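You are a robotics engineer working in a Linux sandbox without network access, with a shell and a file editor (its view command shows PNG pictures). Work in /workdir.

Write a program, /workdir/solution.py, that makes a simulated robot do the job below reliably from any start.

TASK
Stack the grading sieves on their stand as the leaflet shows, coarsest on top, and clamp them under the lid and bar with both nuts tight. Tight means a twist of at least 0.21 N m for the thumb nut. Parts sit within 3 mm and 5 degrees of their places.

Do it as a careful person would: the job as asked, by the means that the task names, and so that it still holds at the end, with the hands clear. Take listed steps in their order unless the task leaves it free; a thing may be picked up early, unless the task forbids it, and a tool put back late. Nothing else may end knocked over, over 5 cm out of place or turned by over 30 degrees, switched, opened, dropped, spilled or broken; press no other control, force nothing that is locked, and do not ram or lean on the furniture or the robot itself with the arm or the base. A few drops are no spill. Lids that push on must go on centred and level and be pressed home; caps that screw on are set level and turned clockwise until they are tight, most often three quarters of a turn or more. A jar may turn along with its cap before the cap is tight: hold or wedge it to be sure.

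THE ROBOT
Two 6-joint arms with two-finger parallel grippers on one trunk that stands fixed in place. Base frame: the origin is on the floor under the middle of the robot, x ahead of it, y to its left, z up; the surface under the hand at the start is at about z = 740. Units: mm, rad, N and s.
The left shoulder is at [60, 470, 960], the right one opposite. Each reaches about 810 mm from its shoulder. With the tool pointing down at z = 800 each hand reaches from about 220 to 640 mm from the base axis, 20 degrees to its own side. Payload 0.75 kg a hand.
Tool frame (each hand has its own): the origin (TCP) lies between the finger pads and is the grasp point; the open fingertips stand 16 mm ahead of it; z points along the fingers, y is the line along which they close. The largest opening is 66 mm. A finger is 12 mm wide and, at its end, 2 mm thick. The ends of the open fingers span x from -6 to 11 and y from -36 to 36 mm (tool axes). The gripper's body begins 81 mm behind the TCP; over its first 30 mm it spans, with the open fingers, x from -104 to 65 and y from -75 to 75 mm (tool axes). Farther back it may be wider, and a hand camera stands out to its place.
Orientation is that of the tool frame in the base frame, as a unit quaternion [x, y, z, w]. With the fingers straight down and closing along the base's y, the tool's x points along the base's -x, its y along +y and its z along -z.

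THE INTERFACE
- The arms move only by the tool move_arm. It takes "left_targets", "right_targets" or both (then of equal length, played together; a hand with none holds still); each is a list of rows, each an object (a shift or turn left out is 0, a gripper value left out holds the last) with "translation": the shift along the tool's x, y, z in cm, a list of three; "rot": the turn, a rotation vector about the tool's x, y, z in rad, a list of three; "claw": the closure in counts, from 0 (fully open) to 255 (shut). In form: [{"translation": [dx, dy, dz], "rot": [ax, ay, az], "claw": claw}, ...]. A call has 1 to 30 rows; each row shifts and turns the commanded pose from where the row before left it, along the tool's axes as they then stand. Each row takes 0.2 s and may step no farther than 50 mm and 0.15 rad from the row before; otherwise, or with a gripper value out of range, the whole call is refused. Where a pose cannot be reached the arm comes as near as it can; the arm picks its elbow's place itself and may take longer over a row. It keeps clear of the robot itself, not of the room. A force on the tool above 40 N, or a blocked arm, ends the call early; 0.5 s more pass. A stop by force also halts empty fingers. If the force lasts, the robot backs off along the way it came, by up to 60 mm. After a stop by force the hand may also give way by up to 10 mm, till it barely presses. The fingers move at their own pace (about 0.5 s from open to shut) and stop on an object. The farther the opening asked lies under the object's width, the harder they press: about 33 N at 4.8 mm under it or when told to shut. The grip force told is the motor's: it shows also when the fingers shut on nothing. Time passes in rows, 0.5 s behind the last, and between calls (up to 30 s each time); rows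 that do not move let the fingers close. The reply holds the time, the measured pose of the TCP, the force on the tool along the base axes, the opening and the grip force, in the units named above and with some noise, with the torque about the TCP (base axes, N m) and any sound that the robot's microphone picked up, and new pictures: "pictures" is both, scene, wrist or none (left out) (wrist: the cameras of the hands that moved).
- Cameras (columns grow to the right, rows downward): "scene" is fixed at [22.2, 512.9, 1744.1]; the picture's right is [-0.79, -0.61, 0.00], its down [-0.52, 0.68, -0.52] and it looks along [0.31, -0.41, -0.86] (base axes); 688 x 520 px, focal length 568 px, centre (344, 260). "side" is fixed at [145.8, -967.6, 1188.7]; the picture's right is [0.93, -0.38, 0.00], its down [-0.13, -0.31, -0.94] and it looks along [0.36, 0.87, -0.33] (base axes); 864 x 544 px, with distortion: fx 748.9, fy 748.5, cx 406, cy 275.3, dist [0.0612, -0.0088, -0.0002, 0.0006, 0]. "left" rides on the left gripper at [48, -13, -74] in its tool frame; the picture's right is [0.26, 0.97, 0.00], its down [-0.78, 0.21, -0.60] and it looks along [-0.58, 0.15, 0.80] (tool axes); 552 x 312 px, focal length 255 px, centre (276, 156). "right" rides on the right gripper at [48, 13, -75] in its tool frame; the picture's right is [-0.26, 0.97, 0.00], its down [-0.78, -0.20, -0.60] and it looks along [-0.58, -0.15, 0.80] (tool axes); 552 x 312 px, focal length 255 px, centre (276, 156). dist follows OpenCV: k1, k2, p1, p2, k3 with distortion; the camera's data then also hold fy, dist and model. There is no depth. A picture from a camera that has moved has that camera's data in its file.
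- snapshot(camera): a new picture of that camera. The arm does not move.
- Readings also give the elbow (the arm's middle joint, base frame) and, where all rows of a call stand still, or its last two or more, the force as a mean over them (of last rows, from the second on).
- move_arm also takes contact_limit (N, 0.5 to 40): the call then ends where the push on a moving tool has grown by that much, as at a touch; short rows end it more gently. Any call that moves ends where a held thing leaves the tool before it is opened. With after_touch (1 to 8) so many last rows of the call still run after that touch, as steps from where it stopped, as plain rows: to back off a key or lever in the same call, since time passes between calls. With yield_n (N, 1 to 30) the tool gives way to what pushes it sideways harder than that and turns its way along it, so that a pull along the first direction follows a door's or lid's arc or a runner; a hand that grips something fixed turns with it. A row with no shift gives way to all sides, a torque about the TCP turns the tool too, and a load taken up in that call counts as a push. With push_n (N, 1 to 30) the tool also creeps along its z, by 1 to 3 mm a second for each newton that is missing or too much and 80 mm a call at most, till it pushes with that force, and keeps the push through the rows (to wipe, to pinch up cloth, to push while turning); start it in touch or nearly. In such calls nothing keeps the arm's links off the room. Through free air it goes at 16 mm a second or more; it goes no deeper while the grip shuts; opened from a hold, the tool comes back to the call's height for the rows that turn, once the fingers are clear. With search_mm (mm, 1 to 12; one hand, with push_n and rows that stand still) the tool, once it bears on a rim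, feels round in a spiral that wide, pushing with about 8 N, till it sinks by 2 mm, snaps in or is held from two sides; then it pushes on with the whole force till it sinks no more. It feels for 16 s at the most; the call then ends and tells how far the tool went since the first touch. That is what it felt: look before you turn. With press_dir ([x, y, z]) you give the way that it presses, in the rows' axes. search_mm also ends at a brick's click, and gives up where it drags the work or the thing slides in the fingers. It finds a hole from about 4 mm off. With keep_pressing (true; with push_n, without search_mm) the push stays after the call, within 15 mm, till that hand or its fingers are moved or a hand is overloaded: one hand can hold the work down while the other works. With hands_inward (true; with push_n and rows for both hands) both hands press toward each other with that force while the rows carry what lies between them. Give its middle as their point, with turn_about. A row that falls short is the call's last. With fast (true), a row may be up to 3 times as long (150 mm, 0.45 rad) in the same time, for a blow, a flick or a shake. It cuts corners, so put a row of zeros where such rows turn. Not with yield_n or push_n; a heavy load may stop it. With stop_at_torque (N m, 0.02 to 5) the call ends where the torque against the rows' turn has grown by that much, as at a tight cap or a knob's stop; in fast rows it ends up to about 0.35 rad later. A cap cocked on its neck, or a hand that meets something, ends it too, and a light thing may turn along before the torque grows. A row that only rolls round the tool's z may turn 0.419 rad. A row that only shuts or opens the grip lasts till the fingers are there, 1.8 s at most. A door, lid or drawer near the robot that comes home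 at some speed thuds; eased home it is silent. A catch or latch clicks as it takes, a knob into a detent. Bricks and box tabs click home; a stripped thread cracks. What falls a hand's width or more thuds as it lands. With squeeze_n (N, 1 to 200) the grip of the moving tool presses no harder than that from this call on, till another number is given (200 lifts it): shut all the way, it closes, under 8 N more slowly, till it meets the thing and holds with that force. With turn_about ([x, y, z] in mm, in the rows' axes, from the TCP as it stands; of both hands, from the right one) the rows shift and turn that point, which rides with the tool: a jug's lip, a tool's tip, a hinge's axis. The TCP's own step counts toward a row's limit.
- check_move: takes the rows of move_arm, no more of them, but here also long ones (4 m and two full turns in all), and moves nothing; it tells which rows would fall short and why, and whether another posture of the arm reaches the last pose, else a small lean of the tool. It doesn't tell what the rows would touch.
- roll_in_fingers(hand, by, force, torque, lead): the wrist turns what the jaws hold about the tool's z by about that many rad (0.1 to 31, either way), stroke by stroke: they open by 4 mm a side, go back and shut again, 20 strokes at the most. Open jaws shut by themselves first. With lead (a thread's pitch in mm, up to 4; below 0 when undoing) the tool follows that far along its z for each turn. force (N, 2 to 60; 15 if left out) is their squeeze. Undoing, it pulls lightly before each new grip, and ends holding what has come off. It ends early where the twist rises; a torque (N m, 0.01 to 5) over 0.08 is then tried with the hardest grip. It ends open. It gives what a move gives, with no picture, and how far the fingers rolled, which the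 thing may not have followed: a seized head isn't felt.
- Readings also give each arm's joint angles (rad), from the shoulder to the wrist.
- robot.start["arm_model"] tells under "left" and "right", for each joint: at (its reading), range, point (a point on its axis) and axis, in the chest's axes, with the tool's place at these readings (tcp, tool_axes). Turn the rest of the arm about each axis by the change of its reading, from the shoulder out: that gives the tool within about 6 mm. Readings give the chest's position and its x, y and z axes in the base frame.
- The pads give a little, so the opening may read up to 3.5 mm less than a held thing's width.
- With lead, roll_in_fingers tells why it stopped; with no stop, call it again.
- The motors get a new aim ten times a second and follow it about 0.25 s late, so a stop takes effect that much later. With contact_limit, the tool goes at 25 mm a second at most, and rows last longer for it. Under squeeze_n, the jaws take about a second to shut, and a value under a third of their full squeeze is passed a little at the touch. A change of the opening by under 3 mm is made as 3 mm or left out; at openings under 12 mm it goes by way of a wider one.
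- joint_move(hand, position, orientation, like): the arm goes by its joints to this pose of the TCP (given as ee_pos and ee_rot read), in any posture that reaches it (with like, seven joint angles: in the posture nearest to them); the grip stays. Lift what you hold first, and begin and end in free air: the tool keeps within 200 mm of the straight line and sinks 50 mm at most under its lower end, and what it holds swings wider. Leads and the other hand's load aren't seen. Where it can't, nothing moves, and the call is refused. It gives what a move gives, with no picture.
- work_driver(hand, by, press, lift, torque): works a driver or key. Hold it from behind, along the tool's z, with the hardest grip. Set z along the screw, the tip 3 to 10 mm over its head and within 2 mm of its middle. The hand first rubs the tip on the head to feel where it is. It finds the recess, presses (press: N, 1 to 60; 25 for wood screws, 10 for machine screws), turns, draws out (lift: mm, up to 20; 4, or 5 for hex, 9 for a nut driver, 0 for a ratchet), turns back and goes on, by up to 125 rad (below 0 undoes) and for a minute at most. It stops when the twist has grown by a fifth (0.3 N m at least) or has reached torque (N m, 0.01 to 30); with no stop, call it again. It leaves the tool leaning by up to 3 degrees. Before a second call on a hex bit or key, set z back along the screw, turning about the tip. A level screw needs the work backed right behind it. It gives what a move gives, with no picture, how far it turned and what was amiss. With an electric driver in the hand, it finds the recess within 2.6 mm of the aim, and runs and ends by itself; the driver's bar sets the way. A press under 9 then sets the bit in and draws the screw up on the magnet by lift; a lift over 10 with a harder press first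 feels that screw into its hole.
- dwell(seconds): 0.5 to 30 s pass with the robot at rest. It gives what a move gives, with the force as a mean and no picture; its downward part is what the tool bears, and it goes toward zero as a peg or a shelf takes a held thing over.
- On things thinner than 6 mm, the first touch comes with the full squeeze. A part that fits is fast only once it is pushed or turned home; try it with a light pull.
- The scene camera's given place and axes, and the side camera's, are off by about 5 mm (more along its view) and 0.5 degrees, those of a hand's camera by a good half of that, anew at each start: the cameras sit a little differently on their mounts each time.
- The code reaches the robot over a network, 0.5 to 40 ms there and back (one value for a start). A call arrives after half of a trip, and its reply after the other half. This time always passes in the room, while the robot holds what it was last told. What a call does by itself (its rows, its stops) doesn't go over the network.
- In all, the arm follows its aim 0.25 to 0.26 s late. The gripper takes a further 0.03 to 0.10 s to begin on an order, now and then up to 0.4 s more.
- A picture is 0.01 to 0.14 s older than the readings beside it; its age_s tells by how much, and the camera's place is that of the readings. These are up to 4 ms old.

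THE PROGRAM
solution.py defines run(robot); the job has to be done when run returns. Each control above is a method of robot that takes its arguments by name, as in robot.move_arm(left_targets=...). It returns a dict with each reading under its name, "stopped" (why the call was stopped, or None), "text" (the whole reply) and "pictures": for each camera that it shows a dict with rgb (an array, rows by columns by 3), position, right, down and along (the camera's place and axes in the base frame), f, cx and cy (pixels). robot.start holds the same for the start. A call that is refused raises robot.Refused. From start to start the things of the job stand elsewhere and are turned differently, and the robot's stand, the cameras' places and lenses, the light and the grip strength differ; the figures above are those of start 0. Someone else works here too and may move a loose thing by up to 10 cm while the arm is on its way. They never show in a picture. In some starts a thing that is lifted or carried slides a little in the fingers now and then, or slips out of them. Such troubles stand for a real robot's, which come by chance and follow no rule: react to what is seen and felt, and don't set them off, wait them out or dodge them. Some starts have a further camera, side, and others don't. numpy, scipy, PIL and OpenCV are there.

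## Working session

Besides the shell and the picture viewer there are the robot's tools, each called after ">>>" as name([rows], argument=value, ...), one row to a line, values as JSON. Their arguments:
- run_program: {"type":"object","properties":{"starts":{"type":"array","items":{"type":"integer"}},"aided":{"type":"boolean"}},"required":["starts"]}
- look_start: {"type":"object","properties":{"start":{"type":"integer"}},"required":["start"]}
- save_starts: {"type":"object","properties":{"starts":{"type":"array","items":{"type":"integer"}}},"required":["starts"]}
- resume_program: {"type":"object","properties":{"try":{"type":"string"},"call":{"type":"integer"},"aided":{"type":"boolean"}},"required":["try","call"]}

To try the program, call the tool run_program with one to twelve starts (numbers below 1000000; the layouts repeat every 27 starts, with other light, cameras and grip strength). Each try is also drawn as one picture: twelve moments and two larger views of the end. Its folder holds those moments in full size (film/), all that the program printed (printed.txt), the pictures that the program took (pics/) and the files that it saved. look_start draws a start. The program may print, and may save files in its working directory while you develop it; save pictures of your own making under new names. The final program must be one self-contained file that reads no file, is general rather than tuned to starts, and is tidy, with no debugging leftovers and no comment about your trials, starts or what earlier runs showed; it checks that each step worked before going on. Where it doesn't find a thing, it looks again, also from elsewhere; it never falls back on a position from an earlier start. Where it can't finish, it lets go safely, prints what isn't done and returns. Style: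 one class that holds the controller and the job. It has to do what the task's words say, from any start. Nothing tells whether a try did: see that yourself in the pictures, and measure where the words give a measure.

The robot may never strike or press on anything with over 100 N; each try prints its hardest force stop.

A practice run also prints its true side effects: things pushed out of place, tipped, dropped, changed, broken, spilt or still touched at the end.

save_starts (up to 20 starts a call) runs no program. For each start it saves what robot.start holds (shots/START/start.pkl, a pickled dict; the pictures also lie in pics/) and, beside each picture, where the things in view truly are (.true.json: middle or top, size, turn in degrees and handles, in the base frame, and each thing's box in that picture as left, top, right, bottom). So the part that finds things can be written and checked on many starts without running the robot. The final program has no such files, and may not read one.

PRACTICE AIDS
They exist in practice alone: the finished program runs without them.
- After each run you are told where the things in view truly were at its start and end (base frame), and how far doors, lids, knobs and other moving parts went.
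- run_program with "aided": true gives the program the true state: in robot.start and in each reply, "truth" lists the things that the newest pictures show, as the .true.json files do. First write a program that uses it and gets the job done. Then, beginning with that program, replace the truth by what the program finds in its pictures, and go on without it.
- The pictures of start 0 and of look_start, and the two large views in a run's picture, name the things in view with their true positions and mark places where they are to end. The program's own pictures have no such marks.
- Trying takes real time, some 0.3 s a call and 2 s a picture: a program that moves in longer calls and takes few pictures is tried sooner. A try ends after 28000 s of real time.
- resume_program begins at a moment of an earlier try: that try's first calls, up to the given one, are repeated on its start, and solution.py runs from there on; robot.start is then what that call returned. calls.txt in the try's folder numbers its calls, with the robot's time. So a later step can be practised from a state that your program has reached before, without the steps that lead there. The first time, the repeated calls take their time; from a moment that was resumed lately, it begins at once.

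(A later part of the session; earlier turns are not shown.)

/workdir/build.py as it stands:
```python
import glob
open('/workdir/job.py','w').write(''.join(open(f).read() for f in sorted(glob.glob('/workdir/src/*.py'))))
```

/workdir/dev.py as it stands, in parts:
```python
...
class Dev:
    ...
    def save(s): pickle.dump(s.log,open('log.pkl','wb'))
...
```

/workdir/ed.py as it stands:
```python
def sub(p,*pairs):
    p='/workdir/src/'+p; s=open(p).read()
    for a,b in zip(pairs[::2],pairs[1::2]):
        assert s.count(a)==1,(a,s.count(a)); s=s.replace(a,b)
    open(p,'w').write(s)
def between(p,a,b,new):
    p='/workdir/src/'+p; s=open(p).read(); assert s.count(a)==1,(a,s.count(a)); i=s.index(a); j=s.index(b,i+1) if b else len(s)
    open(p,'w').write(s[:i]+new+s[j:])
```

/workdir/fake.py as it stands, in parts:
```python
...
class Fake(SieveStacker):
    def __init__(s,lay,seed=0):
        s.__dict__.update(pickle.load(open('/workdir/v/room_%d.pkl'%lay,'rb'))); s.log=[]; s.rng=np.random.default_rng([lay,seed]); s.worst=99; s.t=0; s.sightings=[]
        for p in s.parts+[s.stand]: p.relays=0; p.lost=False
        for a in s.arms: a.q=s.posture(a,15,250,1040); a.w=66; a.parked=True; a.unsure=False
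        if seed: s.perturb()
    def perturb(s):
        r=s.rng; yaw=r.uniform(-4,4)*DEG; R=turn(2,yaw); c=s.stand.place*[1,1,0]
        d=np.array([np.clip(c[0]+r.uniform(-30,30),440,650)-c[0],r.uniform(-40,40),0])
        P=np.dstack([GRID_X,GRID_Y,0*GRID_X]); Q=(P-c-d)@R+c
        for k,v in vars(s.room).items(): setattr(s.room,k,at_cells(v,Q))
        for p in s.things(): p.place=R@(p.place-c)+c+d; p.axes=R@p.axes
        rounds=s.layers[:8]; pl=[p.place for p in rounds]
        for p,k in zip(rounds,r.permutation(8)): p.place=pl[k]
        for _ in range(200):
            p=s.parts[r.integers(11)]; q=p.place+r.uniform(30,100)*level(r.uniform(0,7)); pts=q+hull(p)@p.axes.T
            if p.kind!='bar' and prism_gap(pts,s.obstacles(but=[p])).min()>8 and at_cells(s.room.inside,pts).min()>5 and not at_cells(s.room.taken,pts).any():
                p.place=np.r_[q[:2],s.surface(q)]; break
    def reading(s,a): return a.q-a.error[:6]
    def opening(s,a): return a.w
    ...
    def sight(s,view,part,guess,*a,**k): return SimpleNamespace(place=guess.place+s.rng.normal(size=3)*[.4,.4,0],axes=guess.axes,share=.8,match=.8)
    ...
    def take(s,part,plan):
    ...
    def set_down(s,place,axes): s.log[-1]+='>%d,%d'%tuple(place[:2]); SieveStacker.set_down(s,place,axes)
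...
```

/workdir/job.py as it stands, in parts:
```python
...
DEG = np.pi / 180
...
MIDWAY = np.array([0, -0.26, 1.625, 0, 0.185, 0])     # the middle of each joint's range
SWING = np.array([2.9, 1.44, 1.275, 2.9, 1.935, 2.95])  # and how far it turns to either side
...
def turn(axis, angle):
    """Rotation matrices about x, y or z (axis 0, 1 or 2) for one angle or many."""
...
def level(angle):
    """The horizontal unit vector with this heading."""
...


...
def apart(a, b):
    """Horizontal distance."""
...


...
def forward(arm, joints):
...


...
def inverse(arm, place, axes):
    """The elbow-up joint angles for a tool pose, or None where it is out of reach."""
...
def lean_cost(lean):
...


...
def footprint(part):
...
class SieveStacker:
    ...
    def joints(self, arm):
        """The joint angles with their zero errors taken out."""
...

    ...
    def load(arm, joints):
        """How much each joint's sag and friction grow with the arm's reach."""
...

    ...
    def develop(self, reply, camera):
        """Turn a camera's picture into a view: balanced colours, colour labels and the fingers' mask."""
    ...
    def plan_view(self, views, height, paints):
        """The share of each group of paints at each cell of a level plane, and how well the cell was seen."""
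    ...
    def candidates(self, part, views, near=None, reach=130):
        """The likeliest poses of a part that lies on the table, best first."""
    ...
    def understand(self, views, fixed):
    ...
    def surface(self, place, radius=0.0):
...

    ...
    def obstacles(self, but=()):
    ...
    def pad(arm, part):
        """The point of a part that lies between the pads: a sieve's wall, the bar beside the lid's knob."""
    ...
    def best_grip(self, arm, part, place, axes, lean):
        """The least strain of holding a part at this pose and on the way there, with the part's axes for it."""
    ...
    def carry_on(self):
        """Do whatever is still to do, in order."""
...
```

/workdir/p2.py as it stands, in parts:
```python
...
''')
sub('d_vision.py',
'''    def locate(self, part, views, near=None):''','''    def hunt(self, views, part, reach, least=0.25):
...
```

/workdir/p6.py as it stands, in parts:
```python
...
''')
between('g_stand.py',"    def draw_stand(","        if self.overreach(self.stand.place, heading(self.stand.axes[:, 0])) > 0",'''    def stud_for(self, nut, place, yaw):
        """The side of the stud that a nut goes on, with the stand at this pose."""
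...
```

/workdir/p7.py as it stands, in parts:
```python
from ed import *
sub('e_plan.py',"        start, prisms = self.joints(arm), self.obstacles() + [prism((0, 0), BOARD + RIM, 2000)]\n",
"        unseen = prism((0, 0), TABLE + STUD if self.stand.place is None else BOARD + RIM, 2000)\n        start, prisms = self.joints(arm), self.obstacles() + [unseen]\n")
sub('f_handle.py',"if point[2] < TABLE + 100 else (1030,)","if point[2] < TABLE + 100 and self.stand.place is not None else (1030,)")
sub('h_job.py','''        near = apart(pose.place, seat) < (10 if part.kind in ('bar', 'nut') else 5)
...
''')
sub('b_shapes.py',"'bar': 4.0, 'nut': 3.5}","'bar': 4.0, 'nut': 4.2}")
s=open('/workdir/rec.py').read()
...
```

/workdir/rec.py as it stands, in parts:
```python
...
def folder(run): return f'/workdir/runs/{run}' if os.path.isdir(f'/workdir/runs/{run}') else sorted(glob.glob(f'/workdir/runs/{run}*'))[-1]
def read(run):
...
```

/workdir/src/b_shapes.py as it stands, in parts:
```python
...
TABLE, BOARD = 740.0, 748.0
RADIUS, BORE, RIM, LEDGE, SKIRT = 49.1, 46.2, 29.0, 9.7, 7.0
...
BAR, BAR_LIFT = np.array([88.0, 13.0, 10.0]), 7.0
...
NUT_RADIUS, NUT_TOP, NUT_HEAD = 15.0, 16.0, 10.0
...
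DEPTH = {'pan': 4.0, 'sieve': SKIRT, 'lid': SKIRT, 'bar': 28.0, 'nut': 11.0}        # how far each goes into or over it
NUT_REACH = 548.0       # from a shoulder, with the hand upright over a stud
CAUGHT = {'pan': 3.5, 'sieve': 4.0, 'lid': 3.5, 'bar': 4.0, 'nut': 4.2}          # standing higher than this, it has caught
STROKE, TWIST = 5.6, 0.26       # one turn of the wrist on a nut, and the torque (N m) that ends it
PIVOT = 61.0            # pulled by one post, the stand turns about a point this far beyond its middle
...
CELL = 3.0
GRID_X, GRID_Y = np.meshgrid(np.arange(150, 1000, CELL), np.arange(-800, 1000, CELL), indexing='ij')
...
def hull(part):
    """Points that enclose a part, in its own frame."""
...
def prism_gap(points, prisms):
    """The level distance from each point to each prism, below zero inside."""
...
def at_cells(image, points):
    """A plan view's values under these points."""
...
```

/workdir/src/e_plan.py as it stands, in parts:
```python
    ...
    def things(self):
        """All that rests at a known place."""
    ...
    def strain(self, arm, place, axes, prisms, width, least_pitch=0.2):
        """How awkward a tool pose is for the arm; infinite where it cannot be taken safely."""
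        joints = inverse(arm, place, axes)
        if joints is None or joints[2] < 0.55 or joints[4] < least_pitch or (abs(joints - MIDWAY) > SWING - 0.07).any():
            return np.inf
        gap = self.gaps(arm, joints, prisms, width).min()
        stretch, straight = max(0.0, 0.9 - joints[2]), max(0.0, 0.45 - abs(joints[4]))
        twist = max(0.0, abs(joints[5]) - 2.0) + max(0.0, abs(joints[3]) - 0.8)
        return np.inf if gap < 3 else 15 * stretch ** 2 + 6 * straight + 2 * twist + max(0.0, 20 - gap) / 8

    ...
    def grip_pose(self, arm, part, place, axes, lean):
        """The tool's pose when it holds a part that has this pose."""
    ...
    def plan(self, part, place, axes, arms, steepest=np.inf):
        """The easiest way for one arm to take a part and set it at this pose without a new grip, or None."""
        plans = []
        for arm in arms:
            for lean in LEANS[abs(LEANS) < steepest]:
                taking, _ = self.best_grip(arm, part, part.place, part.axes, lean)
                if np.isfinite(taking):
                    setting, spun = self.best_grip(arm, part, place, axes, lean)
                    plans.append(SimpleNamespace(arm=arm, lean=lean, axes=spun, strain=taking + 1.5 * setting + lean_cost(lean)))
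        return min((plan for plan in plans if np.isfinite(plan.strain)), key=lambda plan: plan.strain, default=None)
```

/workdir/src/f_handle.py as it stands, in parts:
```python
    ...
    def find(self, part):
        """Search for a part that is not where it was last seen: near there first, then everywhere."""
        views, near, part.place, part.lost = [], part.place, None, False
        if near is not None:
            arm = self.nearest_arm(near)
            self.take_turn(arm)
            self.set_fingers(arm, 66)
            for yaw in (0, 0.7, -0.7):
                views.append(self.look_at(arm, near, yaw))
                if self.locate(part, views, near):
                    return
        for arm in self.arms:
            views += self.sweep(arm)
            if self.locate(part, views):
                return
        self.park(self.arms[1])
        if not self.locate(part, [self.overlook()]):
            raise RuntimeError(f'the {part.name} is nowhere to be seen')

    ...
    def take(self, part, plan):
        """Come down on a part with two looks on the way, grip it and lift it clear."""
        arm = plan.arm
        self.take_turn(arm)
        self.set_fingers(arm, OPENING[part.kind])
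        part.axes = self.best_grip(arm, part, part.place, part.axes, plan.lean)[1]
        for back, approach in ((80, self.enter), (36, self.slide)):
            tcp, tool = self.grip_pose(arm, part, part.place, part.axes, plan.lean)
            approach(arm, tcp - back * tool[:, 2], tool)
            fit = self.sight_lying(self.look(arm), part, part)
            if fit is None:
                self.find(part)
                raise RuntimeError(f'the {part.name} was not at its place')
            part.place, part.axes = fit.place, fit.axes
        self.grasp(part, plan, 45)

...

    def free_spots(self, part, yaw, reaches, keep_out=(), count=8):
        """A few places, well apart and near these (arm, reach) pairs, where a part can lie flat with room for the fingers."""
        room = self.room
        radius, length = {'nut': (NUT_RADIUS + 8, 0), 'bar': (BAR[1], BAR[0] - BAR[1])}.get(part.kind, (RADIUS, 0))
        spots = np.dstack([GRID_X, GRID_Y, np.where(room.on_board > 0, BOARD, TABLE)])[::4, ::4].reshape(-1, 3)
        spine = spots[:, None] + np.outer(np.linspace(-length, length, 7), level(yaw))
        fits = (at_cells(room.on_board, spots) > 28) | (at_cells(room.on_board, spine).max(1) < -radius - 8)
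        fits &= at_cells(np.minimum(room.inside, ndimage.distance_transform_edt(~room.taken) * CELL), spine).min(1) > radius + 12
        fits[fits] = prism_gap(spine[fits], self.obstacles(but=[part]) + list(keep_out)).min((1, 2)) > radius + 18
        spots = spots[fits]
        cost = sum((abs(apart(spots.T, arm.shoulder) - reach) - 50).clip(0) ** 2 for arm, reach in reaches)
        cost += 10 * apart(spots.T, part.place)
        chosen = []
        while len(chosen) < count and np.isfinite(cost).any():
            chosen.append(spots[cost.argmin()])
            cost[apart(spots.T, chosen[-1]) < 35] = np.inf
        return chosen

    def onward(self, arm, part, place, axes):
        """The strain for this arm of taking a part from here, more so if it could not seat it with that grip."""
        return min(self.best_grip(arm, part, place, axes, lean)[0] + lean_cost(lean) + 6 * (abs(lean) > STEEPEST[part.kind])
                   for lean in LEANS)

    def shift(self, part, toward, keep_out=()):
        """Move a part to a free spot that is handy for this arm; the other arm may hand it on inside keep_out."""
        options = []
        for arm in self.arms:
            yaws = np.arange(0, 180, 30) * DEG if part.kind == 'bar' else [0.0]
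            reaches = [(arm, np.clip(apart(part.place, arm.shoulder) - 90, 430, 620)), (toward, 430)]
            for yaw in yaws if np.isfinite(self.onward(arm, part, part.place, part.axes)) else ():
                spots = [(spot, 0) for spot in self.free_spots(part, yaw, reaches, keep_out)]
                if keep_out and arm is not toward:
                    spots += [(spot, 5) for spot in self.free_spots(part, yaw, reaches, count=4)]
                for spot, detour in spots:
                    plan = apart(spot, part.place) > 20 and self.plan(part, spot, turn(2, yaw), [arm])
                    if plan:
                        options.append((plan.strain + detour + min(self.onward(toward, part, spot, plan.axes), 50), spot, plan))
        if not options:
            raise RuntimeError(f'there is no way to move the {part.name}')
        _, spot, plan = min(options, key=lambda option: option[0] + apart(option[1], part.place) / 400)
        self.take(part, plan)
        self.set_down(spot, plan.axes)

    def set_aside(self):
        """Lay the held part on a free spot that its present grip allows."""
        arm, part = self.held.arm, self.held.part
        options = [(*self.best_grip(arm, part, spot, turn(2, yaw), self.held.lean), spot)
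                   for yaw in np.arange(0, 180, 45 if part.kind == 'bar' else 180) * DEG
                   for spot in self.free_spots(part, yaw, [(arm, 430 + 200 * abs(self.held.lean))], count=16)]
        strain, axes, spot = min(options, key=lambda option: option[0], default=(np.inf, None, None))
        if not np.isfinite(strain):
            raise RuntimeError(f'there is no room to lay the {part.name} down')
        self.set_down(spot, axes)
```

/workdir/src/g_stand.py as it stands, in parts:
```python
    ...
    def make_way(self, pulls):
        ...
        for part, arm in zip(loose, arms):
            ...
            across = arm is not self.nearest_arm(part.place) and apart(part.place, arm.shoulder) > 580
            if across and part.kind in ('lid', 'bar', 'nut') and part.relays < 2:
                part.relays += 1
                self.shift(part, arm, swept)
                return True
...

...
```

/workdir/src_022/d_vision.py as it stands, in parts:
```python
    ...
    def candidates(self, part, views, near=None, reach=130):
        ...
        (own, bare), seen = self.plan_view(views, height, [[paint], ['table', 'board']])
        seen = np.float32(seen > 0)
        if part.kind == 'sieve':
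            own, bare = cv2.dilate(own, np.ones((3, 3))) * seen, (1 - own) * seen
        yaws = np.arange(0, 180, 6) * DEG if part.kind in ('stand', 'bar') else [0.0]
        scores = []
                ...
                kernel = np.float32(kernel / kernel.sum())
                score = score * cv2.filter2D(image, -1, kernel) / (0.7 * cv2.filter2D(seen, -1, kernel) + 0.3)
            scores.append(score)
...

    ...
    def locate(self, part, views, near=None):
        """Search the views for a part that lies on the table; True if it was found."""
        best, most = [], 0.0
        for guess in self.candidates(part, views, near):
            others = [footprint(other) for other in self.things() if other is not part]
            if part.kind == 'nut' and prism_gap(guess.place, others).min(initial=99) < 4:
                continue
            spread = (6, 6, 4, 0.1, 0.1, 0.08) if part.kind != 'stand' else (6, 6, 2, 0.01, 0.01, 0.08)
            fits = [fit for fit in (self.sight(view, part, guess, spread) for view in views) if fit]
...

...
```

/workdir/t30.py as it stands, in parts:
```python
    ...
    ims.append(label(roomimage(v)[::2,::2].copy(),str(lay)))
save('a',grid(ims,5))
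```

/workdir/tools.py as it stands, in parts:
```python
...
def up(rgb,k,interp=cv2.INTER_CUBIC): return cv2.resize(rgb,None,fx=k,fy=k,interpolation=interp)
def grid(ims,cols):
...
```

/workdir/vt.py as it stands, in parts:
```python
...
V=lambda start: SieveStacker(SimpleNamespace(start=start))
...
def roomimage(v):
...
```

View /workdir/v/a.png

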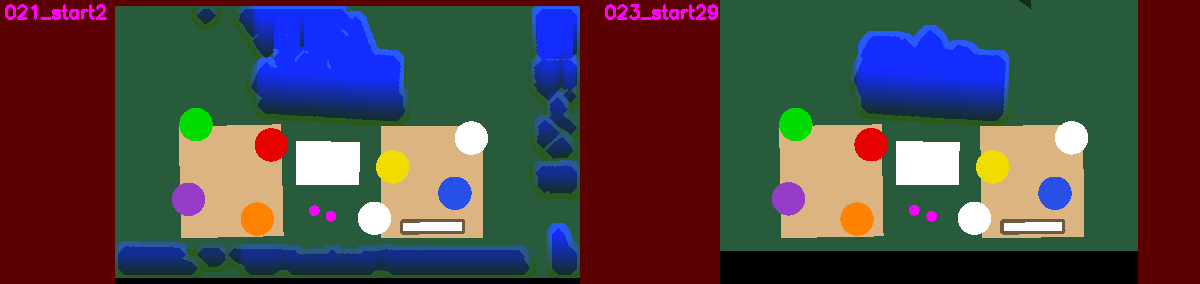

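```bash
cd /workdir; export OMP_NUM_THREADS=1 OPENBLAS_NUM_THREADS=1; pkill xargs; pkill -f fake.py; sed -i "s/^save('a',grid(ims,5))/save(__import__('os').environ.get('O','a'),grid(ims,4))/" t30.py; (O=b python t30.py 022_start{13,14,15,16,17,18,19,20,21,22} > v/t30b.txt 2>&1 &); time python t30.py 021_start{1,2,4,5,6,7,8,10,11} 014_start{36,39}; sleep 5; cat v/t30b.txt
```

```text
1 front 255
2 front 246
4 front 252 lid[ 8 12  0]
5 front 306
6 front 252
7 front 345
8 front 258 pur[17 -8 -1] gre[ 14 -13   0] ora[12 -9  1] red[ 11 -11   1] sec[16 -7  0]
10 front 255
11 front 294 sta[-6 11  0] pan[0 9 1] pur[-13   7   0] blu[ 5 10  2] gre[-15   9   1] ora[-10   8   1] red[-12  10   0] lid[ 4 14  1] fir[-12   5   0] sec[-11   6   0]
9 front 249
12 front 252
13 front 258
14 front 306
15 front 252
16 front 252
17 front 243 sta[-11   2   0] pan[-10   1   1] pur[-13  -1   1] gre[-14  -1   1] yel[-10   3   0] ora[-12  -1   1] red[-13   0   0] fir[-11  -1   0] sec[-11  -1   0]
18 front 303
19 front 306
20 front 255
21 front 249
22 front 258
real	5m58.190s
user	5m52.684s
sys	0m2.010s
```

View /workdir/v/a.png

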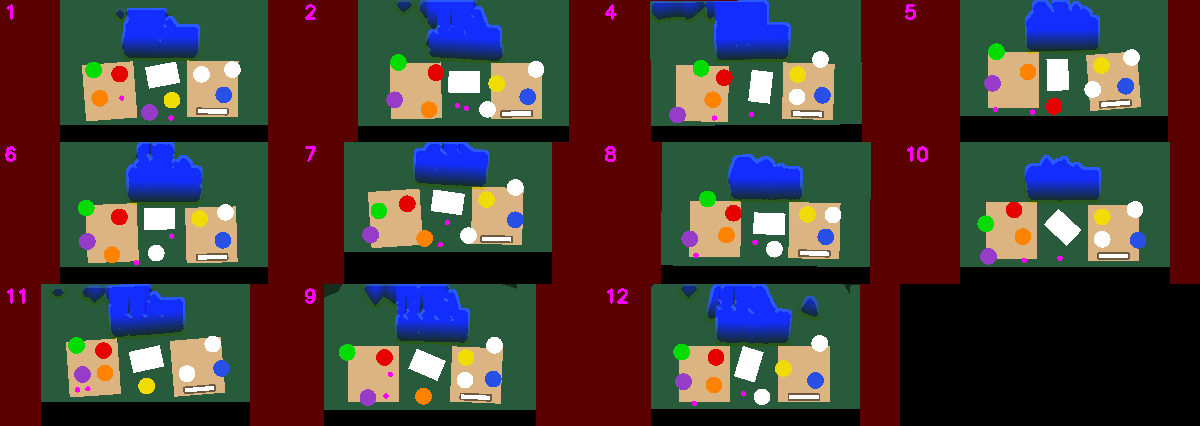

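View /workdir/v/b.png

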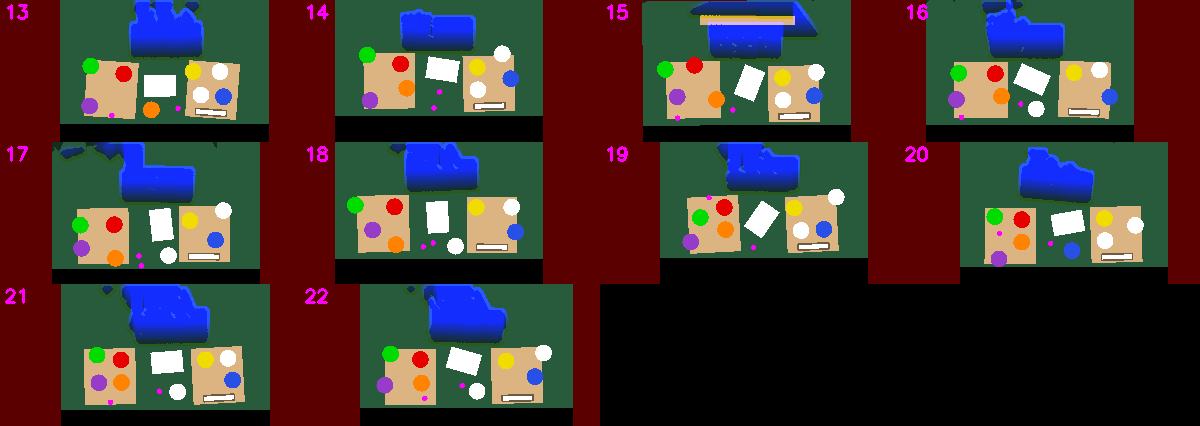

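```bash
cd /workdir; export OMP_NUM_THREADS=1 OPENBLAS_NUM_THREADS=1; python - <<'E'
from ed import *
between('f_handle.py','    def free_spots(','    def onward(','''    def free_spots(self, part, yaw, reaches, keep_out=(), count=8):
        """A few places where a part can lie flat, well apart and near these (arm, reach) pairs, and how cramped each is."""
        room = self.room
        radius, length = {'nut': (NUT_RADIUS + 8, 0), 'bar': (BAR[1], BAR[0] - BAR[1])}.get(part.kind, (RADIUS, 0))
        spots = np.dstack([GRID_X, GRID_Y, np.where(room.on_board > 0, BOARD, TABLE)])[::2, ::2].reshape(-1, 3)
        spine = spots[:, None] + np.outer(np.linspace(-length, length, 7), level(yaw))
        fits = (at_cells(room.on_board, spots) > 28) | (at_cells(room.on_board, spine).max(1) < -radius - 8)
        fits &= at_cells(np.minimum(room.inside, ndimage.distance_transform_edt(~room.taken) * CELL), spine).min(1) > radius + 12
        fits &= apart(spots.T, reaches[0][0].shoulder) < FARTHEST
        gaps = prism_gap(spine[fits], self.obstacles(but=[part])).min((1, 2))
        gaps = np.minimum(gaps, prism_gap(spine[fits], keep_out).min((1, 2), initial=99)) - radius
        spots, cramp = spots[fits][gaps > 8], (18 - gaps[gaps > 8]).clip(0) / 2
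        cost = sum((abs(apart(spots.T, arm.shoulder) - reach) - 50).clip(0) ** 2 for arm, reach in reaches)
        cost += 10 * apart(spots.T, part.place) + 3000 * cramp
        chosen = []
        while len(chosen) < count and np.isfinite(cost).any():
            chosen.append((spots[cost.argmin()], cramp[cost.argmin()]))
            cost[apart(spots.T, chosen[-1][0]) < 35] = np.inf
        return chosen

''')
between('f_handle.py','    def shift(','    def set_aside(','''    def shift(self, part, toward, keep_out=()):
        """Move a part to a free spot that is handy for this arm; the other arm may at first hand it on inside keep_out."""
        options = []
        for arm in self.arms:
            yaws = np.arange(0, 180, 30) * DEG if part.kind == 'bar' else [0.0]
            reaches = [(arm, np.clip(apart(part.place, arm.shoulder) - 90, 430, 620)), (toward, 430)]
            for yaw in yaws if np.isfinite(self.onward(arm, part, part.place, part.axes)) else ():
                spots = self.free_spots(part, yaw, reaches, keep_out)
                if keep_out and arm is not toward and not part.relays:
                    spots += [(spot, cramp + 5) for spot, cramp in self.free_spots(part, yaw, reaches, count=4)]
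                for spot, cramp in spots:
                    plan = apart(spot, part.place) > 20 and self.plan(part, spot, turn(2, yaw), [arm])
                    if plan:
                        options.append((plan.strain + cramp + min(self.onward(toward, part, spot, plan.axes), 50), spot, plan))
        if not options:
            raise RuntimeError(f'there is no way to move the {part.name}')
        _, spot, plan = min(options, key=lambda option: option[0] + apart(option[1], part.place) / 400)
        self.take(part, plan)
        self.set_down(spot, plan.axes)
        part.relays += 1

''')
sub('f_handle.py','''        options = [(*self.best_grip(arm, part, spot, turn(2, yaw), self.held.lean), spot)
                   for yaw in np.arange(0, 180, 45 if part.kind == 'bar' else 180) * DEG
                   for spot in self.free_spots(part, yaw, [(arm, 430 + 200 * abs(self.held.lean))], count=16)]
        strain, axes, spot = min(options, key=lambda option: option[0], default=(np.inf, None, None))
''','''        options = [(*self.best_grip(arm, part, spot, turn(2, yaw), self.held.lean), spot, cramp)
                   for yaw in np.arange(0, 180, 45 if part.kind == 'bar' else 180) * DEG
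                   for spot, cramp in self.free_spots(part, yaw, [(arm, 430 + 200 * abs(self.held.lean))], count=16)]
        strain, axes, spot, _ = min(options, key=lambda option: option[0] + option[3], default=(np.inf, None, None, 0))
''')
sub('g_stand.py','''part.relays < 2:
                part.relays += 1
''','''part.relays < 2:
''')
sub('b_shapes.py',"NUT_REACH = 548.0       # from a shoulder, with the hand upright over a stud\n","NUT_REACH = 548.0       # from a shoulder, with the hand upright over a stud\nFARTHEST = 720.0        # and with the hand leaning, to a thing on the table\n")
s=open('fake.py').read()
s=s.replace("        for p,k in zip(rounds,r.permutation(8)): p.place=pl[k]\n        for _ in range(200):\n            p=s.parts[r.integers(11)]; q=p.place+r.uniform(30,100)*level(r.uniform(0,7)); pts=q+hull(p)@p.axes.T\n",
"        if s.seed>=100:\n            for p,k in zip(rounds,r.permutation(8)): p.place=pl[k]\n        for n in range(230):\n            p=s.parts[r.integers(11)]; q=p.place+(r.uniform(30,100) if n>=30 else r.uniform(0,25))*level(r.uniform(0,7)); pts=q+hull(p)@p.axes.T\n").replace("s.surface(q)]; break","s.surface(q)]\n                if n>=30: break").replace("s.sightings=[]","s.sightings=[]; s.seed=seed")
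open('fake.py','w').write(s)
E
python build.py; for a in 7:0 7:1 7:2 7:3 7:4 7:5 7:6 7:7; do echo $a; done | xargs -P 2 -n 2 python fake.py | cut -c1-420
```

```text
7:2 FAIL fir:l0/0>516,340 ora:l0/0>420,352 pan:l0/0>510,430 sec:l0/1>456,508 bar:r10/1>438,-14 bar:r10/1>474,-68 lid:r55/18 JUMP2.9:take/take/slide JUMP3.0:take/grasp/slide>438,100 lid:l0/0>558,682 pulll STAND[473 181]/52(512) blu:r20/1>540,-20 blu:l-30/5 | 798s cpu20 Setback: there is no way to move the yellow Not done: the yellow is not in place; the orange is not in place; the red is not in place;
7:3 FAIL | 10s cpu3 Setback: there is no room to draw the stand nearer Not done: the pan is not in place; the purple is not in place; the blue is not in place; t
7:0 ok fir:l0/0>504,298 ora:l0/0>414,298 pan:l0/0>516,382 sec:l0/1>462,460 bar:r0/0>438,-56 bar:l20/3>624,646 lid:r42/6>444,106 lid:l-20/1>510,676 pulll STAND[447 131]/50(521) blu:r0/0>498,-62 blu:l42/8>636,220 yel:r30/2>498,-62 yel:l42/7>546,520 lid:l-20/1 | 1557s cpu29
7:1 ok fir:l0/0>432,280 ora:l0/0>390,352 pan:l20/1>636,442 sec:l0/0>492,274 bar:r0/1>354,22 bar:l0/0>444,454 lid:r42/6>420,94 lid:l0/0>516,616 pulll STAND[442 112]/51(533) blu:r30/4>546,22 blu:l20/4>600,196 yel:r30/2>486,-92 yel:l42/8>600,532 | 1515s cpu34
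7:4 FAIL ora:l0/0>408,310 pan:l0/0>510,370 sec:l0/1>546,454 bar:r0/0>462,-74 bar:r0/0>426,-50 lid:r30/2>390,40 lid:l0/0>426,454 pulll STAND[462 153]/53(518) blu:r0/0>480,-206 blu:r0/0>480,-170 blu:r0/0>480,-134 blu:r0/0>516,-206 blu:r0/0>516,-170 blu:r0/0>516,-134 | 1489s cpu59 Setback: no arm can bring the blue to its place Not done: the blue is not in place; the green is not in place; the yellow is not in place;
7:6 FAIL fir:l0/0>504,328 ora:l0/0>420,340 pan:l0/0>582,364 sec:l0/1>522,436 bar:r20/2>492,-56 bar:l30/3>462,442 | 308s cpu20 Setback: there is no way to move the lid Not done: the pan is not in place; the purple is not in place; the blue is not in place; t
7:7 hiccup fir:l0/0>408,316 ora:l0/0>492,322 pan:l0/0>396,400 sec:l10/1>504,418 bar:r0/0>414,-50 bar:r0/0>450,-104 lid:r30/2>414,64 lid:l0/0>576,646 pulll STAND[440 132]/50(516) blu:r30/3>528,28 blu:l10/6 yel:r30/2>522,-62 yel:l42/9>582,520 bar:l30/4 bar:r0/0>408,-50 | 1581s cpu31 Setback: the left arm cannot reach that far
7:5 FAIL fir:l0/0>510,316 ora:l0/0>438,364 pan:l0/0>546,412 sec:l10/1>498,490 bar:r0/0>444,-44 bar:r10/1>480,-62 lid:r30/2>450,70 lid:l-10/1>582,658 pulll STAND[488 159]/55(535) blu:r0/0>486,-272 blu:r0/0>492,-236 blu:r0/0>492,-200 | 1543s cpu58 Setback: no arm can bring the blue to its place Not done: the blue is not in place; the green is not in place; the yellow is not in place;
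```

```bash
cd /workdir; export OMP_NUM_THREADS=1 OPENBLAS_NUM_THREADS=1; python - <<'E'
from ed import *
between('f_handle.py','    def shift(','    def set_aside(','''    def ways_to_shift(self, part, toward, keep_out, count):
        """Ways to lay a part on a free spot, each with its cost; the other arm may at first hand it on inside keep_out."""
        for arm in self.arms:
            yaws = np.arange(0, 180, 30) * DEG if part.kind == 'bar' else [0.0]
            reaches = [(arm, np.clip(apart(part.place, arm.shoulder) - 90, 430, 620)), (toward, 430)]
            for yaw in yaws if np.isfinite(self.onward(arm, part, part.place, part.axes)) else ():
                spots = self.free_spots(part, yaw, reaches, keep_out, count)
                if keep_out and arm is not toward and not part.relays:
                    spots += [(spot, cramp + 5) for spot, cramp in self.free_spots(part, yaw, reaches, (), count // 2)]
                for spot, cramp in spots:
                    plan = apart(spot, part.place) > 20 and self.plan(part, spot, turn(2, yaw), [arm])
                    if plan:
                        onward = min(self.onward(toward, part, spot, plan.axes), 50)
                        yield plan.strain + cramp + onward + apart(spot, part.place) / 400, spot, plan

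    def shift(self, part, toward, keep_out=()):
        """Move a part to a free spot that is handy for this arm."""
        for count in (8, 40):
            ways = self.ways_to_shift(part, toward, keep_out, count)
            cost, spot, plan = min(ways, key=lambda way: way[0], default=(np.inf, None, None))
            if cost < 20:
                break
        if plan is None:
            raise RuntimeError(f'there is no way to move the {part.name}')
        self.take(part, plan)
        self.set_down(spot, plan.axes)
        part.relays += 1

''')
sub('f_handle.py','keep_out=(), count=8):','keep_out, count):','''[(arm, 430 + 200 * abs(self.held.lean))], count=16)]''','''[(arm, 430 + 200 * abs(self.held.lean))], (), 16)]''')
sub('e_plan.py','''        if joints is None or joints[2] < 0.55 or joints[4] < least_pitch or (abs(joints - MIDWAY) > SWING - 0.07).any():
            return np.inf
''','''        if joints is None or (abs(joints - MIDWAY) > SWING - 0.07).any():
            return np.inf
        if joints[2] < 0.55 or abs(joints[3]) > 1.3 or joints[4] < least_pitch:
            return np.inf
''')
E
python build.py; for s in 0 1; do for l in $(seq 0 26); do echo $l:$s; done; done | xargs -P 2 -n 3 python fake.py > v/mc1.txt 2>&1; cut -c1-300 v/mc1.txt | grep -v ' ok ' ; grep -c ' ok ' v/mc1.txt; grep -c JUMP v/mc1.txt
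```

```text
15:0 hiccup pulll STAND[362  79]/-177(538) pan:r-10/2 pur:l-10/2 blu:r-10/2 gre:l-10/2 yel:r30/2 lid:r0/0>390,-92 lid:l-30/5 lid:r0/0>384,-56 bar:l30/2 | 1064s cpu10 Setback: the left arm cannot reach that far
25:0 FAIL fir:l0/1>384,256 pulll pullr STAND[410   0]/-85(535) gre:l-30/2 | 854s cpu8 Setback: there is no way to move the second nut Not done: the first nut is not in place; the second nut is not in place; the first nut is 
25:1 FAIL fir:l0/0>396,280 pulll pan:r0/0>444,-176 pullr STAND[396  13]/-95(527) gre:l42/8>570,478 | 987s cpu12 Setback: there is no way to move the second nut Not done: the first nut is not in place; the second nut is not in place; the first nut is 
51
1
```

```bash
cd /workdir; export OMP_NUM_THREADS=1 OPENBLAS_NUM_THREADS=1; grep JUMP v/mc1.txt | cut -c1-400; python fake.py -v 15:0 2>&1 | grep -A1 'File\|Error' | grep -v '^--\|\^\^\|~~' | tail -14 | cut -c1-170; python - <<'E'
from fake import *
for n in (25,):
    f=Fake(n); print([(p.name,p.place[:2]) for p in f.nuts]); save('a',up(roomimage(f).copy(),1))
E
cut -c1-220 v/mc1.txt | grep ':0 ' | sort -n
```

```text
9:1 ok STAND[509 272]/69(500) blu:r0/0>414,-2 yel:l30/2 lid:r55/17 JUMP2.9:take/take/slide JUMP3.0:take/grasp/slide>414,58 | 991s cpu8
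    self.mount(part)
  File "/workdir/job.py", line 1686, in mount
    self.take(part, plan)
  File "/workdir/fake.py", line 50, in take
    s.log.append('%s:%s%d/%.0f'%(part.name[:3],plan.arm.name[0],round(plan.lean/DEG),plan.strain)); SieveStacker.take(s,part,plan)
  File "/workdir/job.py", line 1161, in take
    approach(arm, tcp - back * tool[:, 2], tool)
  File "/workdir/job.py", line 1144, in enter
    self.go(arm, place, axes)
  File "/workdir/job.py", line 1039, in go
    self.travel(arm, inverse(arm, place, axes))
  File "/workdir/job.py", line 1014, in travel
    raise RuntimeError(f'the {arm.name} arm cannot reach that far')
RuntimeError: the left arm cannot reach that far
[('first nut', array([381.9,  86.7])), ('second nut', array([ 735. , -568.2]))]
0:0 ok yel:r0/0>450,-512 fir:r20/2>546,-266 sec:l0/0>390,202 pullr pulll STAND[402   2]/80(531) | 1141s cpu15
1:0 ok sec:r0/1>384,-158 pur:l0/0>336,220 yel:r0/0>438,-224 pullr pulll STAND[380  23]/56(528) | 1119s cpu19
2:0 ok pan:r0/0>522,-302 sec:r10/1>396,-176 fir:l0/0>426,184 pullr pulll STAND[366  16]/69(509) | 1176s cpu20
3:0 ok sec:l0/0>456,334 fir:l-10/2>234,58 pulll STAND[367  24]/50(526) | 1109s cpu10
4:0 ok sec:r20/2>546,-284 pulll pullr STAND[364  20]/90(518) | 1069s cpu9
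5:0 ok red:l0/0>414,196 pan:r0/0>462,-200 sec:l0/1>342,4 sec:r0/1>528,-272 pulll STAND[401  20]/69(529) gre:l-30/2 fir:l-10/1 | 1223s cpu20
6:0 ok pan:l0/0>384,226 fir:r10/1>420,-152 pullr pulll STAND[381  28]/60(521) | 1035s cpu14
7:0 ok fir:l0/0>504,298 ora:l0/0>414,298 pan:l0/0>516,382 sec:l0/1>462,460 bar:r0/0>438,-56 bar:l20/3>624,646 lid:r42/6>444,106 lid:l-20/1>510,676 pulll STAND[447 131]/50(521) blu:r0/0>498,-62 blu:l42/8>636,220 yel:r30/2
8:0 ok pan:r0/0>420,-200 fir:r30/4>546,-524 pulll pullr STAND[391  -6]/108(530) gre:l-30/2 | 1046s cpu12
9:0 ok STAND[517 237]/66(522) blu:r0/0>408,-20 yel:l30/2 lid:r30/2>444,64 | 990s cpu8
10:0 ok fir:r0/1>450,-302 pullr pulll STAND[378  25]/66(518) | 1026s cpu10
11:0 ok yel:l0/0>372,304 bar:r0/1>384,10 bar:l0/1>456,622 lid:r10/1>354,16 lid:l-10/1>618,664 pullr pulll STAND[414 117]/50(512) pan:r0/0>438,-68 pan:l30/2>612,196 blu:r0/0>438,-68 blu:l30/2>576,232 lid:l-10/1 | 1450s cp
12:0 ok pan:l0/0>486,394 fir:l0/1>330,250 bar:r0/0>342,-98 bar:r0/0>372,-98 lid:r20/1>312,46 lid:l0/0>498,586 pulll STAND[361  87]/-174(529) pan:l-10/2 pur:l-10/1 blu:r-10/3 gre:l-10/1 yel:r30/2 sec:l-10/1 | 1281s cpu24
13:0 ok ora:l0/0>342,220 fir:r0/1>504,-260 pullr pulll STAND[372  21]/56(524) | 1118s cpu13
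14:0 ok fir:l0/0>438,448 sec:l0/0>498,466 bar:l30/3>606,496 lid:r42/6>402,88 lid:l0/0>468,676 pulll STAND[417 173]/3(519) pan:l-30/5 blu:r0/0>438,-14 yel:r30/2>438,-14 | 1305s cpu20
15:0 hiccup pulll STAND[362  79]/-177(538) pan:r-10/2 pur:l-10/2 blu:r-10/2 gre:l-10/2 yel:r30/2 lid:r0/0>390,-92 lid:l-30/5 lid:r0/0>384,-56 bar:l30/2 | 1064s cpu10 Setback: the left arm cannot reach that far
16:0 ok pan:l0/0>438,508 bar:r0/0>390,-14 bar:l0/0>384,16 lid:r10/1>414,-98 lid:l30/2>600,538 pulll STAND[454 182]/36(513) blu:r-30/2>414,-98 blu:l-30/7 yel:r20/1>414,-98 yel:l30/2 | 1286s cpu21
17:0 ok sec:r30/3>408,-116 fir:l0/0>390,268 pan:r0/0>444,-440 pulll pullr STAND[353  37]/-90(525) | 1171s cpu16
18:0 ok fir:l0/1>468,376 sec:l0/1>528,376 bar:r0/0>432,-80 bar:r0/0>450,-44 lid:r10/1>588,-248 lid:r0/0>540,-206 pulll STAND[419 211]/-9(508) blu:r0/0>366,58 yel:r30/2>366,82 lid:r10/1>366,58 | 1380s cpu35
19:0 ok fir:r20/2>558,-392 pulll pullr STAND[392 -11]/89(528) sec:l20/1>534,370 | 1157s cpu10
20:0 ok blu:r0/0>402,-350 fir:r30/3>534,-320 pulll pullr STAND[380 -22]/109(518) | 1119s cpu13
21:0 ok pan:r0/0>390,-188 fir:r20/2>438,-290 pulll pullr STAND[379   4]/83(511) | 1070s cpu15
22:0 ok pan:r0/0>396,-200 fir:r10/1>444,-314 pullr pulll STAND[368  20]/64(513) | 1122s cpu14
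23:0 ok yel:l0/0>438,256 ora:l0/0>492,370 sec:l20/3>294,-128 pullr pulll STAND[386   1]/81(521) | 1161s cpu15
24:0 ok ora:l0/0>318,208 fir:l0/1>414,430 bar:r10/2>354,58 lid:r42/7>408,136 lid:l0/0>384,310 pulll STAND[487 218]/55(506) pan:l-10/2 blu:r0/0>396,-26 yel:r20/1>396,-26 | 1273s cpu23
25:0 FAIL fir:l0/1>384,256 pulll pullr STAND[410   0]/-85(535) gre:l-30/2 | 854s cpu8 Setback: there is no way to move the second nut Not done: the first nut is not in place; the second nut is not in place; the first nut
26:0 ok sec:r20/2>426,-272 pulll pullr STAND[401 -11]/98(526) bar:r-30/2 | 1068s cpu9
```

View /workdir/v/f_25_0.png

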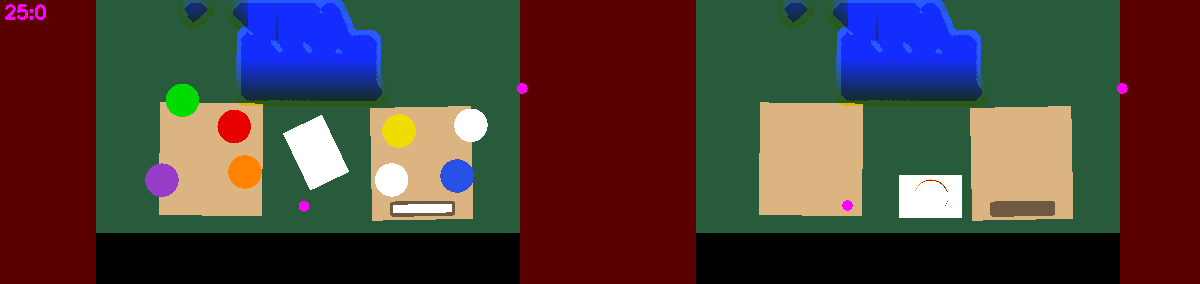

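```bash
cd /workdir; export OMP_NUM_THREADS=1 OPENBLAS_NUM_THREADS=1; cat > t45.py <<'E'
"nut candidates in a survey"
from vt import *
s=sys.argv[1]; L=[]
import pickle
f=open(rec.folder(s)+'/log.pkl','rb'); L=[pickle.load(f) for _ in range(47)]
v=V(L[0][2]); W=[]
for n,kw,r in L[1:]:
    if not isinstance(r,dict): continue
    if 'left_width' in r: v.now=r
    for c in r['pictures']:
        if c!='side': W.append(v.develop(r,c))
print({(t['name'],tuple(t['centre'])) for n,k,r in L if isinstance(r,dict) for t in r.get('truth',[]) if 'nut' in t['name']})
H=[w for w in W if w.arm]; v.understand(H,[w for w in W if not w.arm][-1:])
for g in v.candidates(v.nuts[0],H):
    fits=[x for x in (v.sight(w,v.nuts[0],g,(6,6,4,.1,.1,.08)) for w in H) if x]
    print(g.place,round(g.score,2),[(round(x.share,2),round(x.match,2)) for x in fits])
(own,bare),seen=v.plan_view(H,754,[['grey'],['table','board']])
im=np.uint8(np.dstack([own,bare,seen>0])*255)[::-1,::-1]
save('a',grid([up(im.copy(),2),np.pad(np.uint8(W[-1].rgb.clip(0,255)),((0,48),(0,512),(0,0)))],1))
E
python t45.py 023_start25; python - <<'E'
from fake import *
f=Fake(9,1); m=f.move
def move(a,path,step=0,**k):
    for q in path:
        if q is not None and step<=20 and abs(q-a.q).max()>.5: print(a.q.round(2).tolist(),q.round(2).tolist(),forward(a,q)[0])
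    return m(a,path,step,**k)
f.move=move; f.carry_on()
E
```

```text
{('thumb nut', (314.0, 362.0, 748.0)), ('thumb nut', (379.0, 89.0, 748.0))}
[381.  85. 740.] 1.0 [(np.float64(0.9), np.float64(0.9)), (np.float64(0.97), np.float64(0.97)), (np.float64(0.94), np.float64(0.95)), (np.float64(0.75), np.float64(0.75)), (np.float64(0.55), np.float64(0.98)), (np.float64(1.0), np.float64(1.0)), (np.float64(0.92), np.float64(0.92))]
[ 375. -344.  748.] 0.82 [(np.float64(0.52), np.float64(0.52)), (np.float64(0.58), np.float64(0.58)), (np.float64(0.51), np.float64(0.51)), (np.float64(0.56), np.float64(0.56)), (np.float64(0.64), np.float64(0.64))]
[ 375. -197.  748.] 0.79 [(np.float64(0.38), np.float64(0.51)), (np.float64(0.56), np.float64(0.56)), (np.float64(0.53), np.float64(0.53)), (np.float64(0.5), np.float64(0.5)), (np.float64(0.55), np.float64(0.61)), (np.float64(0.58), np.float64(0.58))]
[ 735. -566.  740.] 0.73 [(np.float64(0.51), np.float64(0.51)), (np.float64(0.44), np.float64(0.44)), (np.float64(0.56), np.float64(0.56)), (np.float64(0.42), np.float64(0.42))]
[ 687. -566.  740.] 0.7 [(np.float64(0.44), np.float64(0.44)), (np.float64(0.44), np.float64(0.44)), (np.float64(0.51), np.float64(0.51)), (np.float64(0.42), np.float64(0.42))]
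[0.66, 0.77, 1.45, -1.18, 0.24, 1.44] [0.67, 0.93, 1.34, 1.4, -0.3, -1.18] [ 614.  -106.7  784.7]
[0.66, 0.97, 1.28, 1.45, -0.29, -1.24] [0.65, 1.06, 1.13, -1.52, 0.28, 1.71] [642.2 -97.5 764.1]
```

View /workdir/v/a.png

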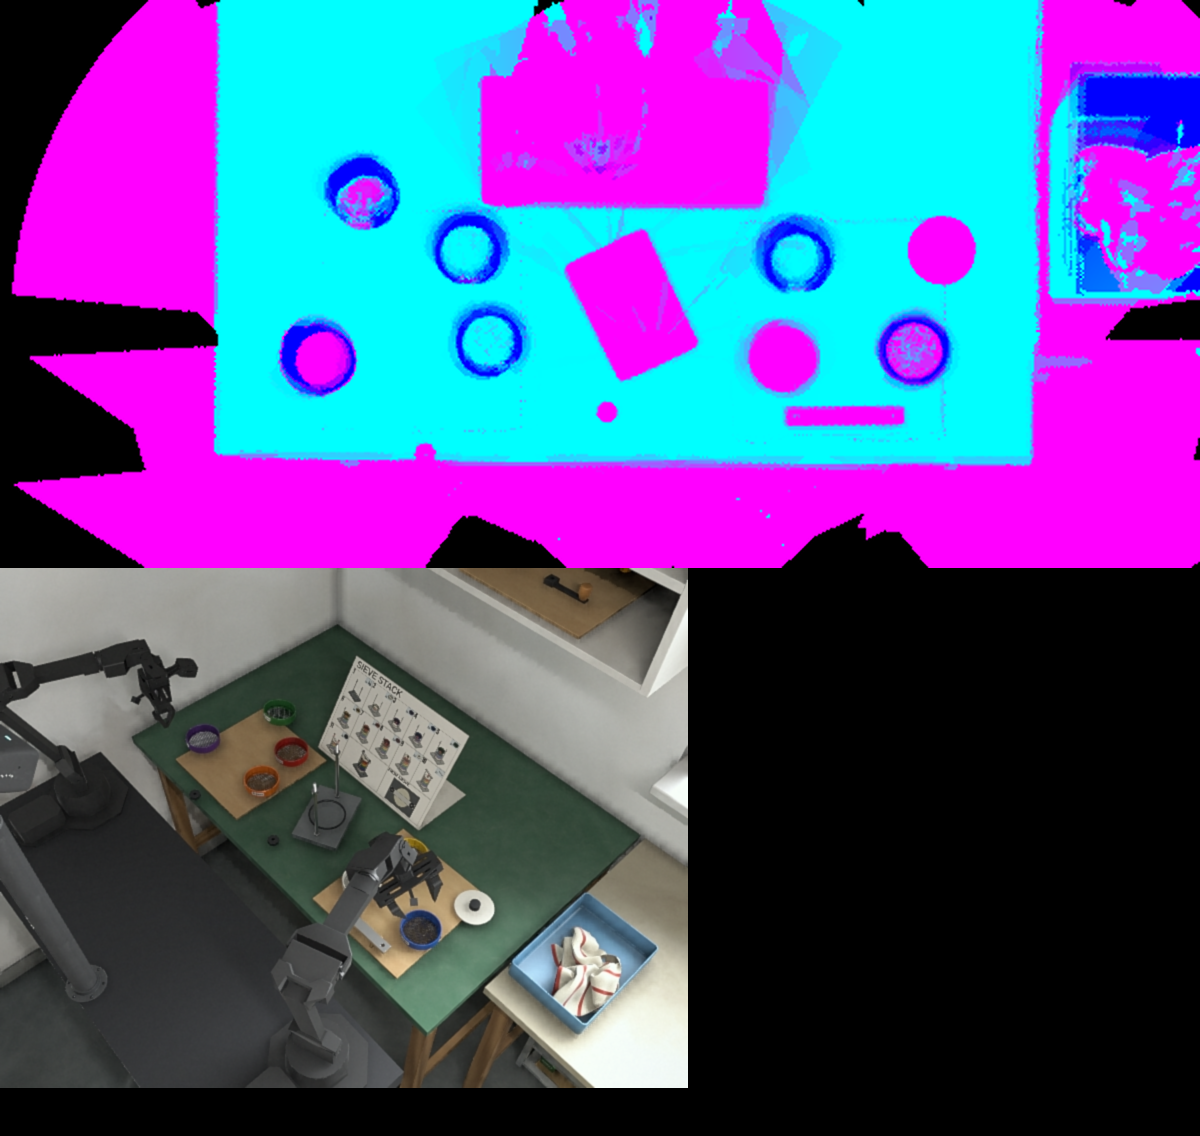

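```bash
cd /workdir; export OMP_NUM_THREADS=1 OPENBLAS_NUM_THREADS=1; python - <<'E'
from ed import *
sub('d_vision.py','''        seen = np.float32(seen > 0)
        if part.kind == 'sieve':
            own, bare = cv2.dilate(own, np.ones((3, 3))) * seen, (1 - own) * seen
''','''        inside = self.room.inside if self.room else np.full(GRID_X.shape, 99)
        seen = np.float32((seen > 0) & (inside > -3))
        if part.kind == 'sieve':
            own, bare = cv2.dilate(own, np.ones((3, 3))), 1 - own
''','''cv2.filter2D(image, -1, kernel) / (0.7''','''cv2.filter2D(image * seen, -1, kernel) / (0.7''',
'''        if near is not None:
            best[np.hypot(GRID_X - near[0], GRID_Y - near[1]) > reach] = 0
''','''        best[inside < -3] = 0
        if near is not None:
            best[np.hypot(GRID_X - near[0], GRID_Y - near[1]) > reach] = 0
        if part.kind == 'nut':
            others = [footprint(other) for other in self.things() if other is not part]
            best[prism_gap(np.dstack([GRID_X, GRID_Y]), others).min(-1, initial=99) < 4] = 0
''','''        best, most = [], 0.0
        for guess in self.candidates(part, views, near):
            others = [footprint(other) for other in self.things() if other is not part]
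            if part.kind == 'nut' and prism_gap(guess.place, others).min(initial=99) < 4:
                continue
''','''        best, most = [], 0.3 if part.kind == 'nut' else 0.0
        for guess in self.candidates(part, views, near):
''')
sub('e_plan.py','''                taking, _ = self.best_grip(arm, part, part.place, part.axes, lean)
                if np.isfinite(taking):
                    setting, spun = self.best_grip(arm, part, place, axes, lean)
                    plans.append(SimpleNamespace(arm=arm, lean=lean, axes=spun, strain=taking + 1.5 * setting + lean_cost(lean)))
''','''                taking, taken = self.best_grip(arm, part, part.place, part.axes, lean)
                if np.isfinite(taking):
                    setting, spun = self.best_grip(arm, part, place, axes, lean)
                    strain = taking + 1.5 * setting + lean_cost(lean)
                    plans.append(SimpleNamespace(arm=arm, lean=lean, taken=taken, axes=spun, strain=strain))
''')
sub('f_handle.py',"        part.axes = self.best_grip(arm, part, part.place, part.axes, plan.lean)[1]\n","        part.axes = plan.taken\n")
E
python build.py; python t45.py 023_start25; python - <<'E'
from fake import *
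f=Fake(9,1); m=f.move
def move(a,path,step=0,**k):
    for q in path:
        if q is not None and step<=20 and abs(q-a.q).max()>.5: print(np.round(a.q,2).tolist(),q.round(2).tolist(),forward(a,q)[0])
    return m(a,path,step,**k)
f.move=move; t=f.take
def take(part,plan):
    if plan.lean>.9:
        tcp,tool=f.grip_pose(plan.arm,part,part.place,plan.taken,plan.lean)
        for b in (80,60,36,20,0): print(b,inverse(plan.arm,tcp-b*tool[:,2],tool).round(2).tolist(),tcp)
    t(part,plan)
f.take=take; f.carry_on()
E
```

```text
{('thumb nut', (314.0, 362.0, 748.0)), ('thumb nut', (379.0, 89.0, 748.0))}
[381.  85. 740.] 1.0 [(np.float64(0.9), np.float64(0.9)), (np.float64(0.97), np.float64(0.97)), (np.float64(0.97), np.float64(0.97)), (np.float64(0.78), np.float64(0.78)), (np.float64(0.53), np.float64(0.96)), (np.float64(1.0), np.float64(1.0)), (np.float64(0.91), np.float64(0.91))]
[966. 193. 740.] 0.57 [(np.float64(0.48), np.float64(0.48))]
[876. 265. 740.] 0.54 []
[ 702. -137.  740.] 0.52 [(np.float64(0.41), np.float64(0.41)), (np.float64(0.45), np.float64(0.45)), (np.float64(0.43), np.float64(0.43))]
[ 408. -560.  740.] 0.52 [(np.float64(0.41), np.float64(0.41))]
80 [0.66, 0.77, 1.45, -1.18, 0.24, 1.44] [645.1 -97.8 764.6]
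60 [0.65, 0.84, 1.36, -1.11, 0.25, 1.37] [645.1 -97.8 764.6]
36 [0.64, 0.93, 1.25, -1.0, 0.25, 1.25] [645.1 -97.8 764.6]
20 [0.63, 0.99, 1.17, -0.91, 0.26, 1.16] [645.1 -97.8 764.6]
0 [0.62, 1.07, 1.05, -0.8, 0.28, 1.03] [645.1 -97.8 764.6]
[0.66, 0.77, 1.45, -1.18, 0.24, 1.44] [0.67, 0.93, 1.34, 1.4, -0.3, -1.18] [ 614.  -106.7  784.7]
[0.66, 0.97, 1.28, 1.45, -0.29, -1.24] [0.65, 1.06, 1.13, -1.52, 0.28, 1.71] [642.2 -97.5 764.1]
```

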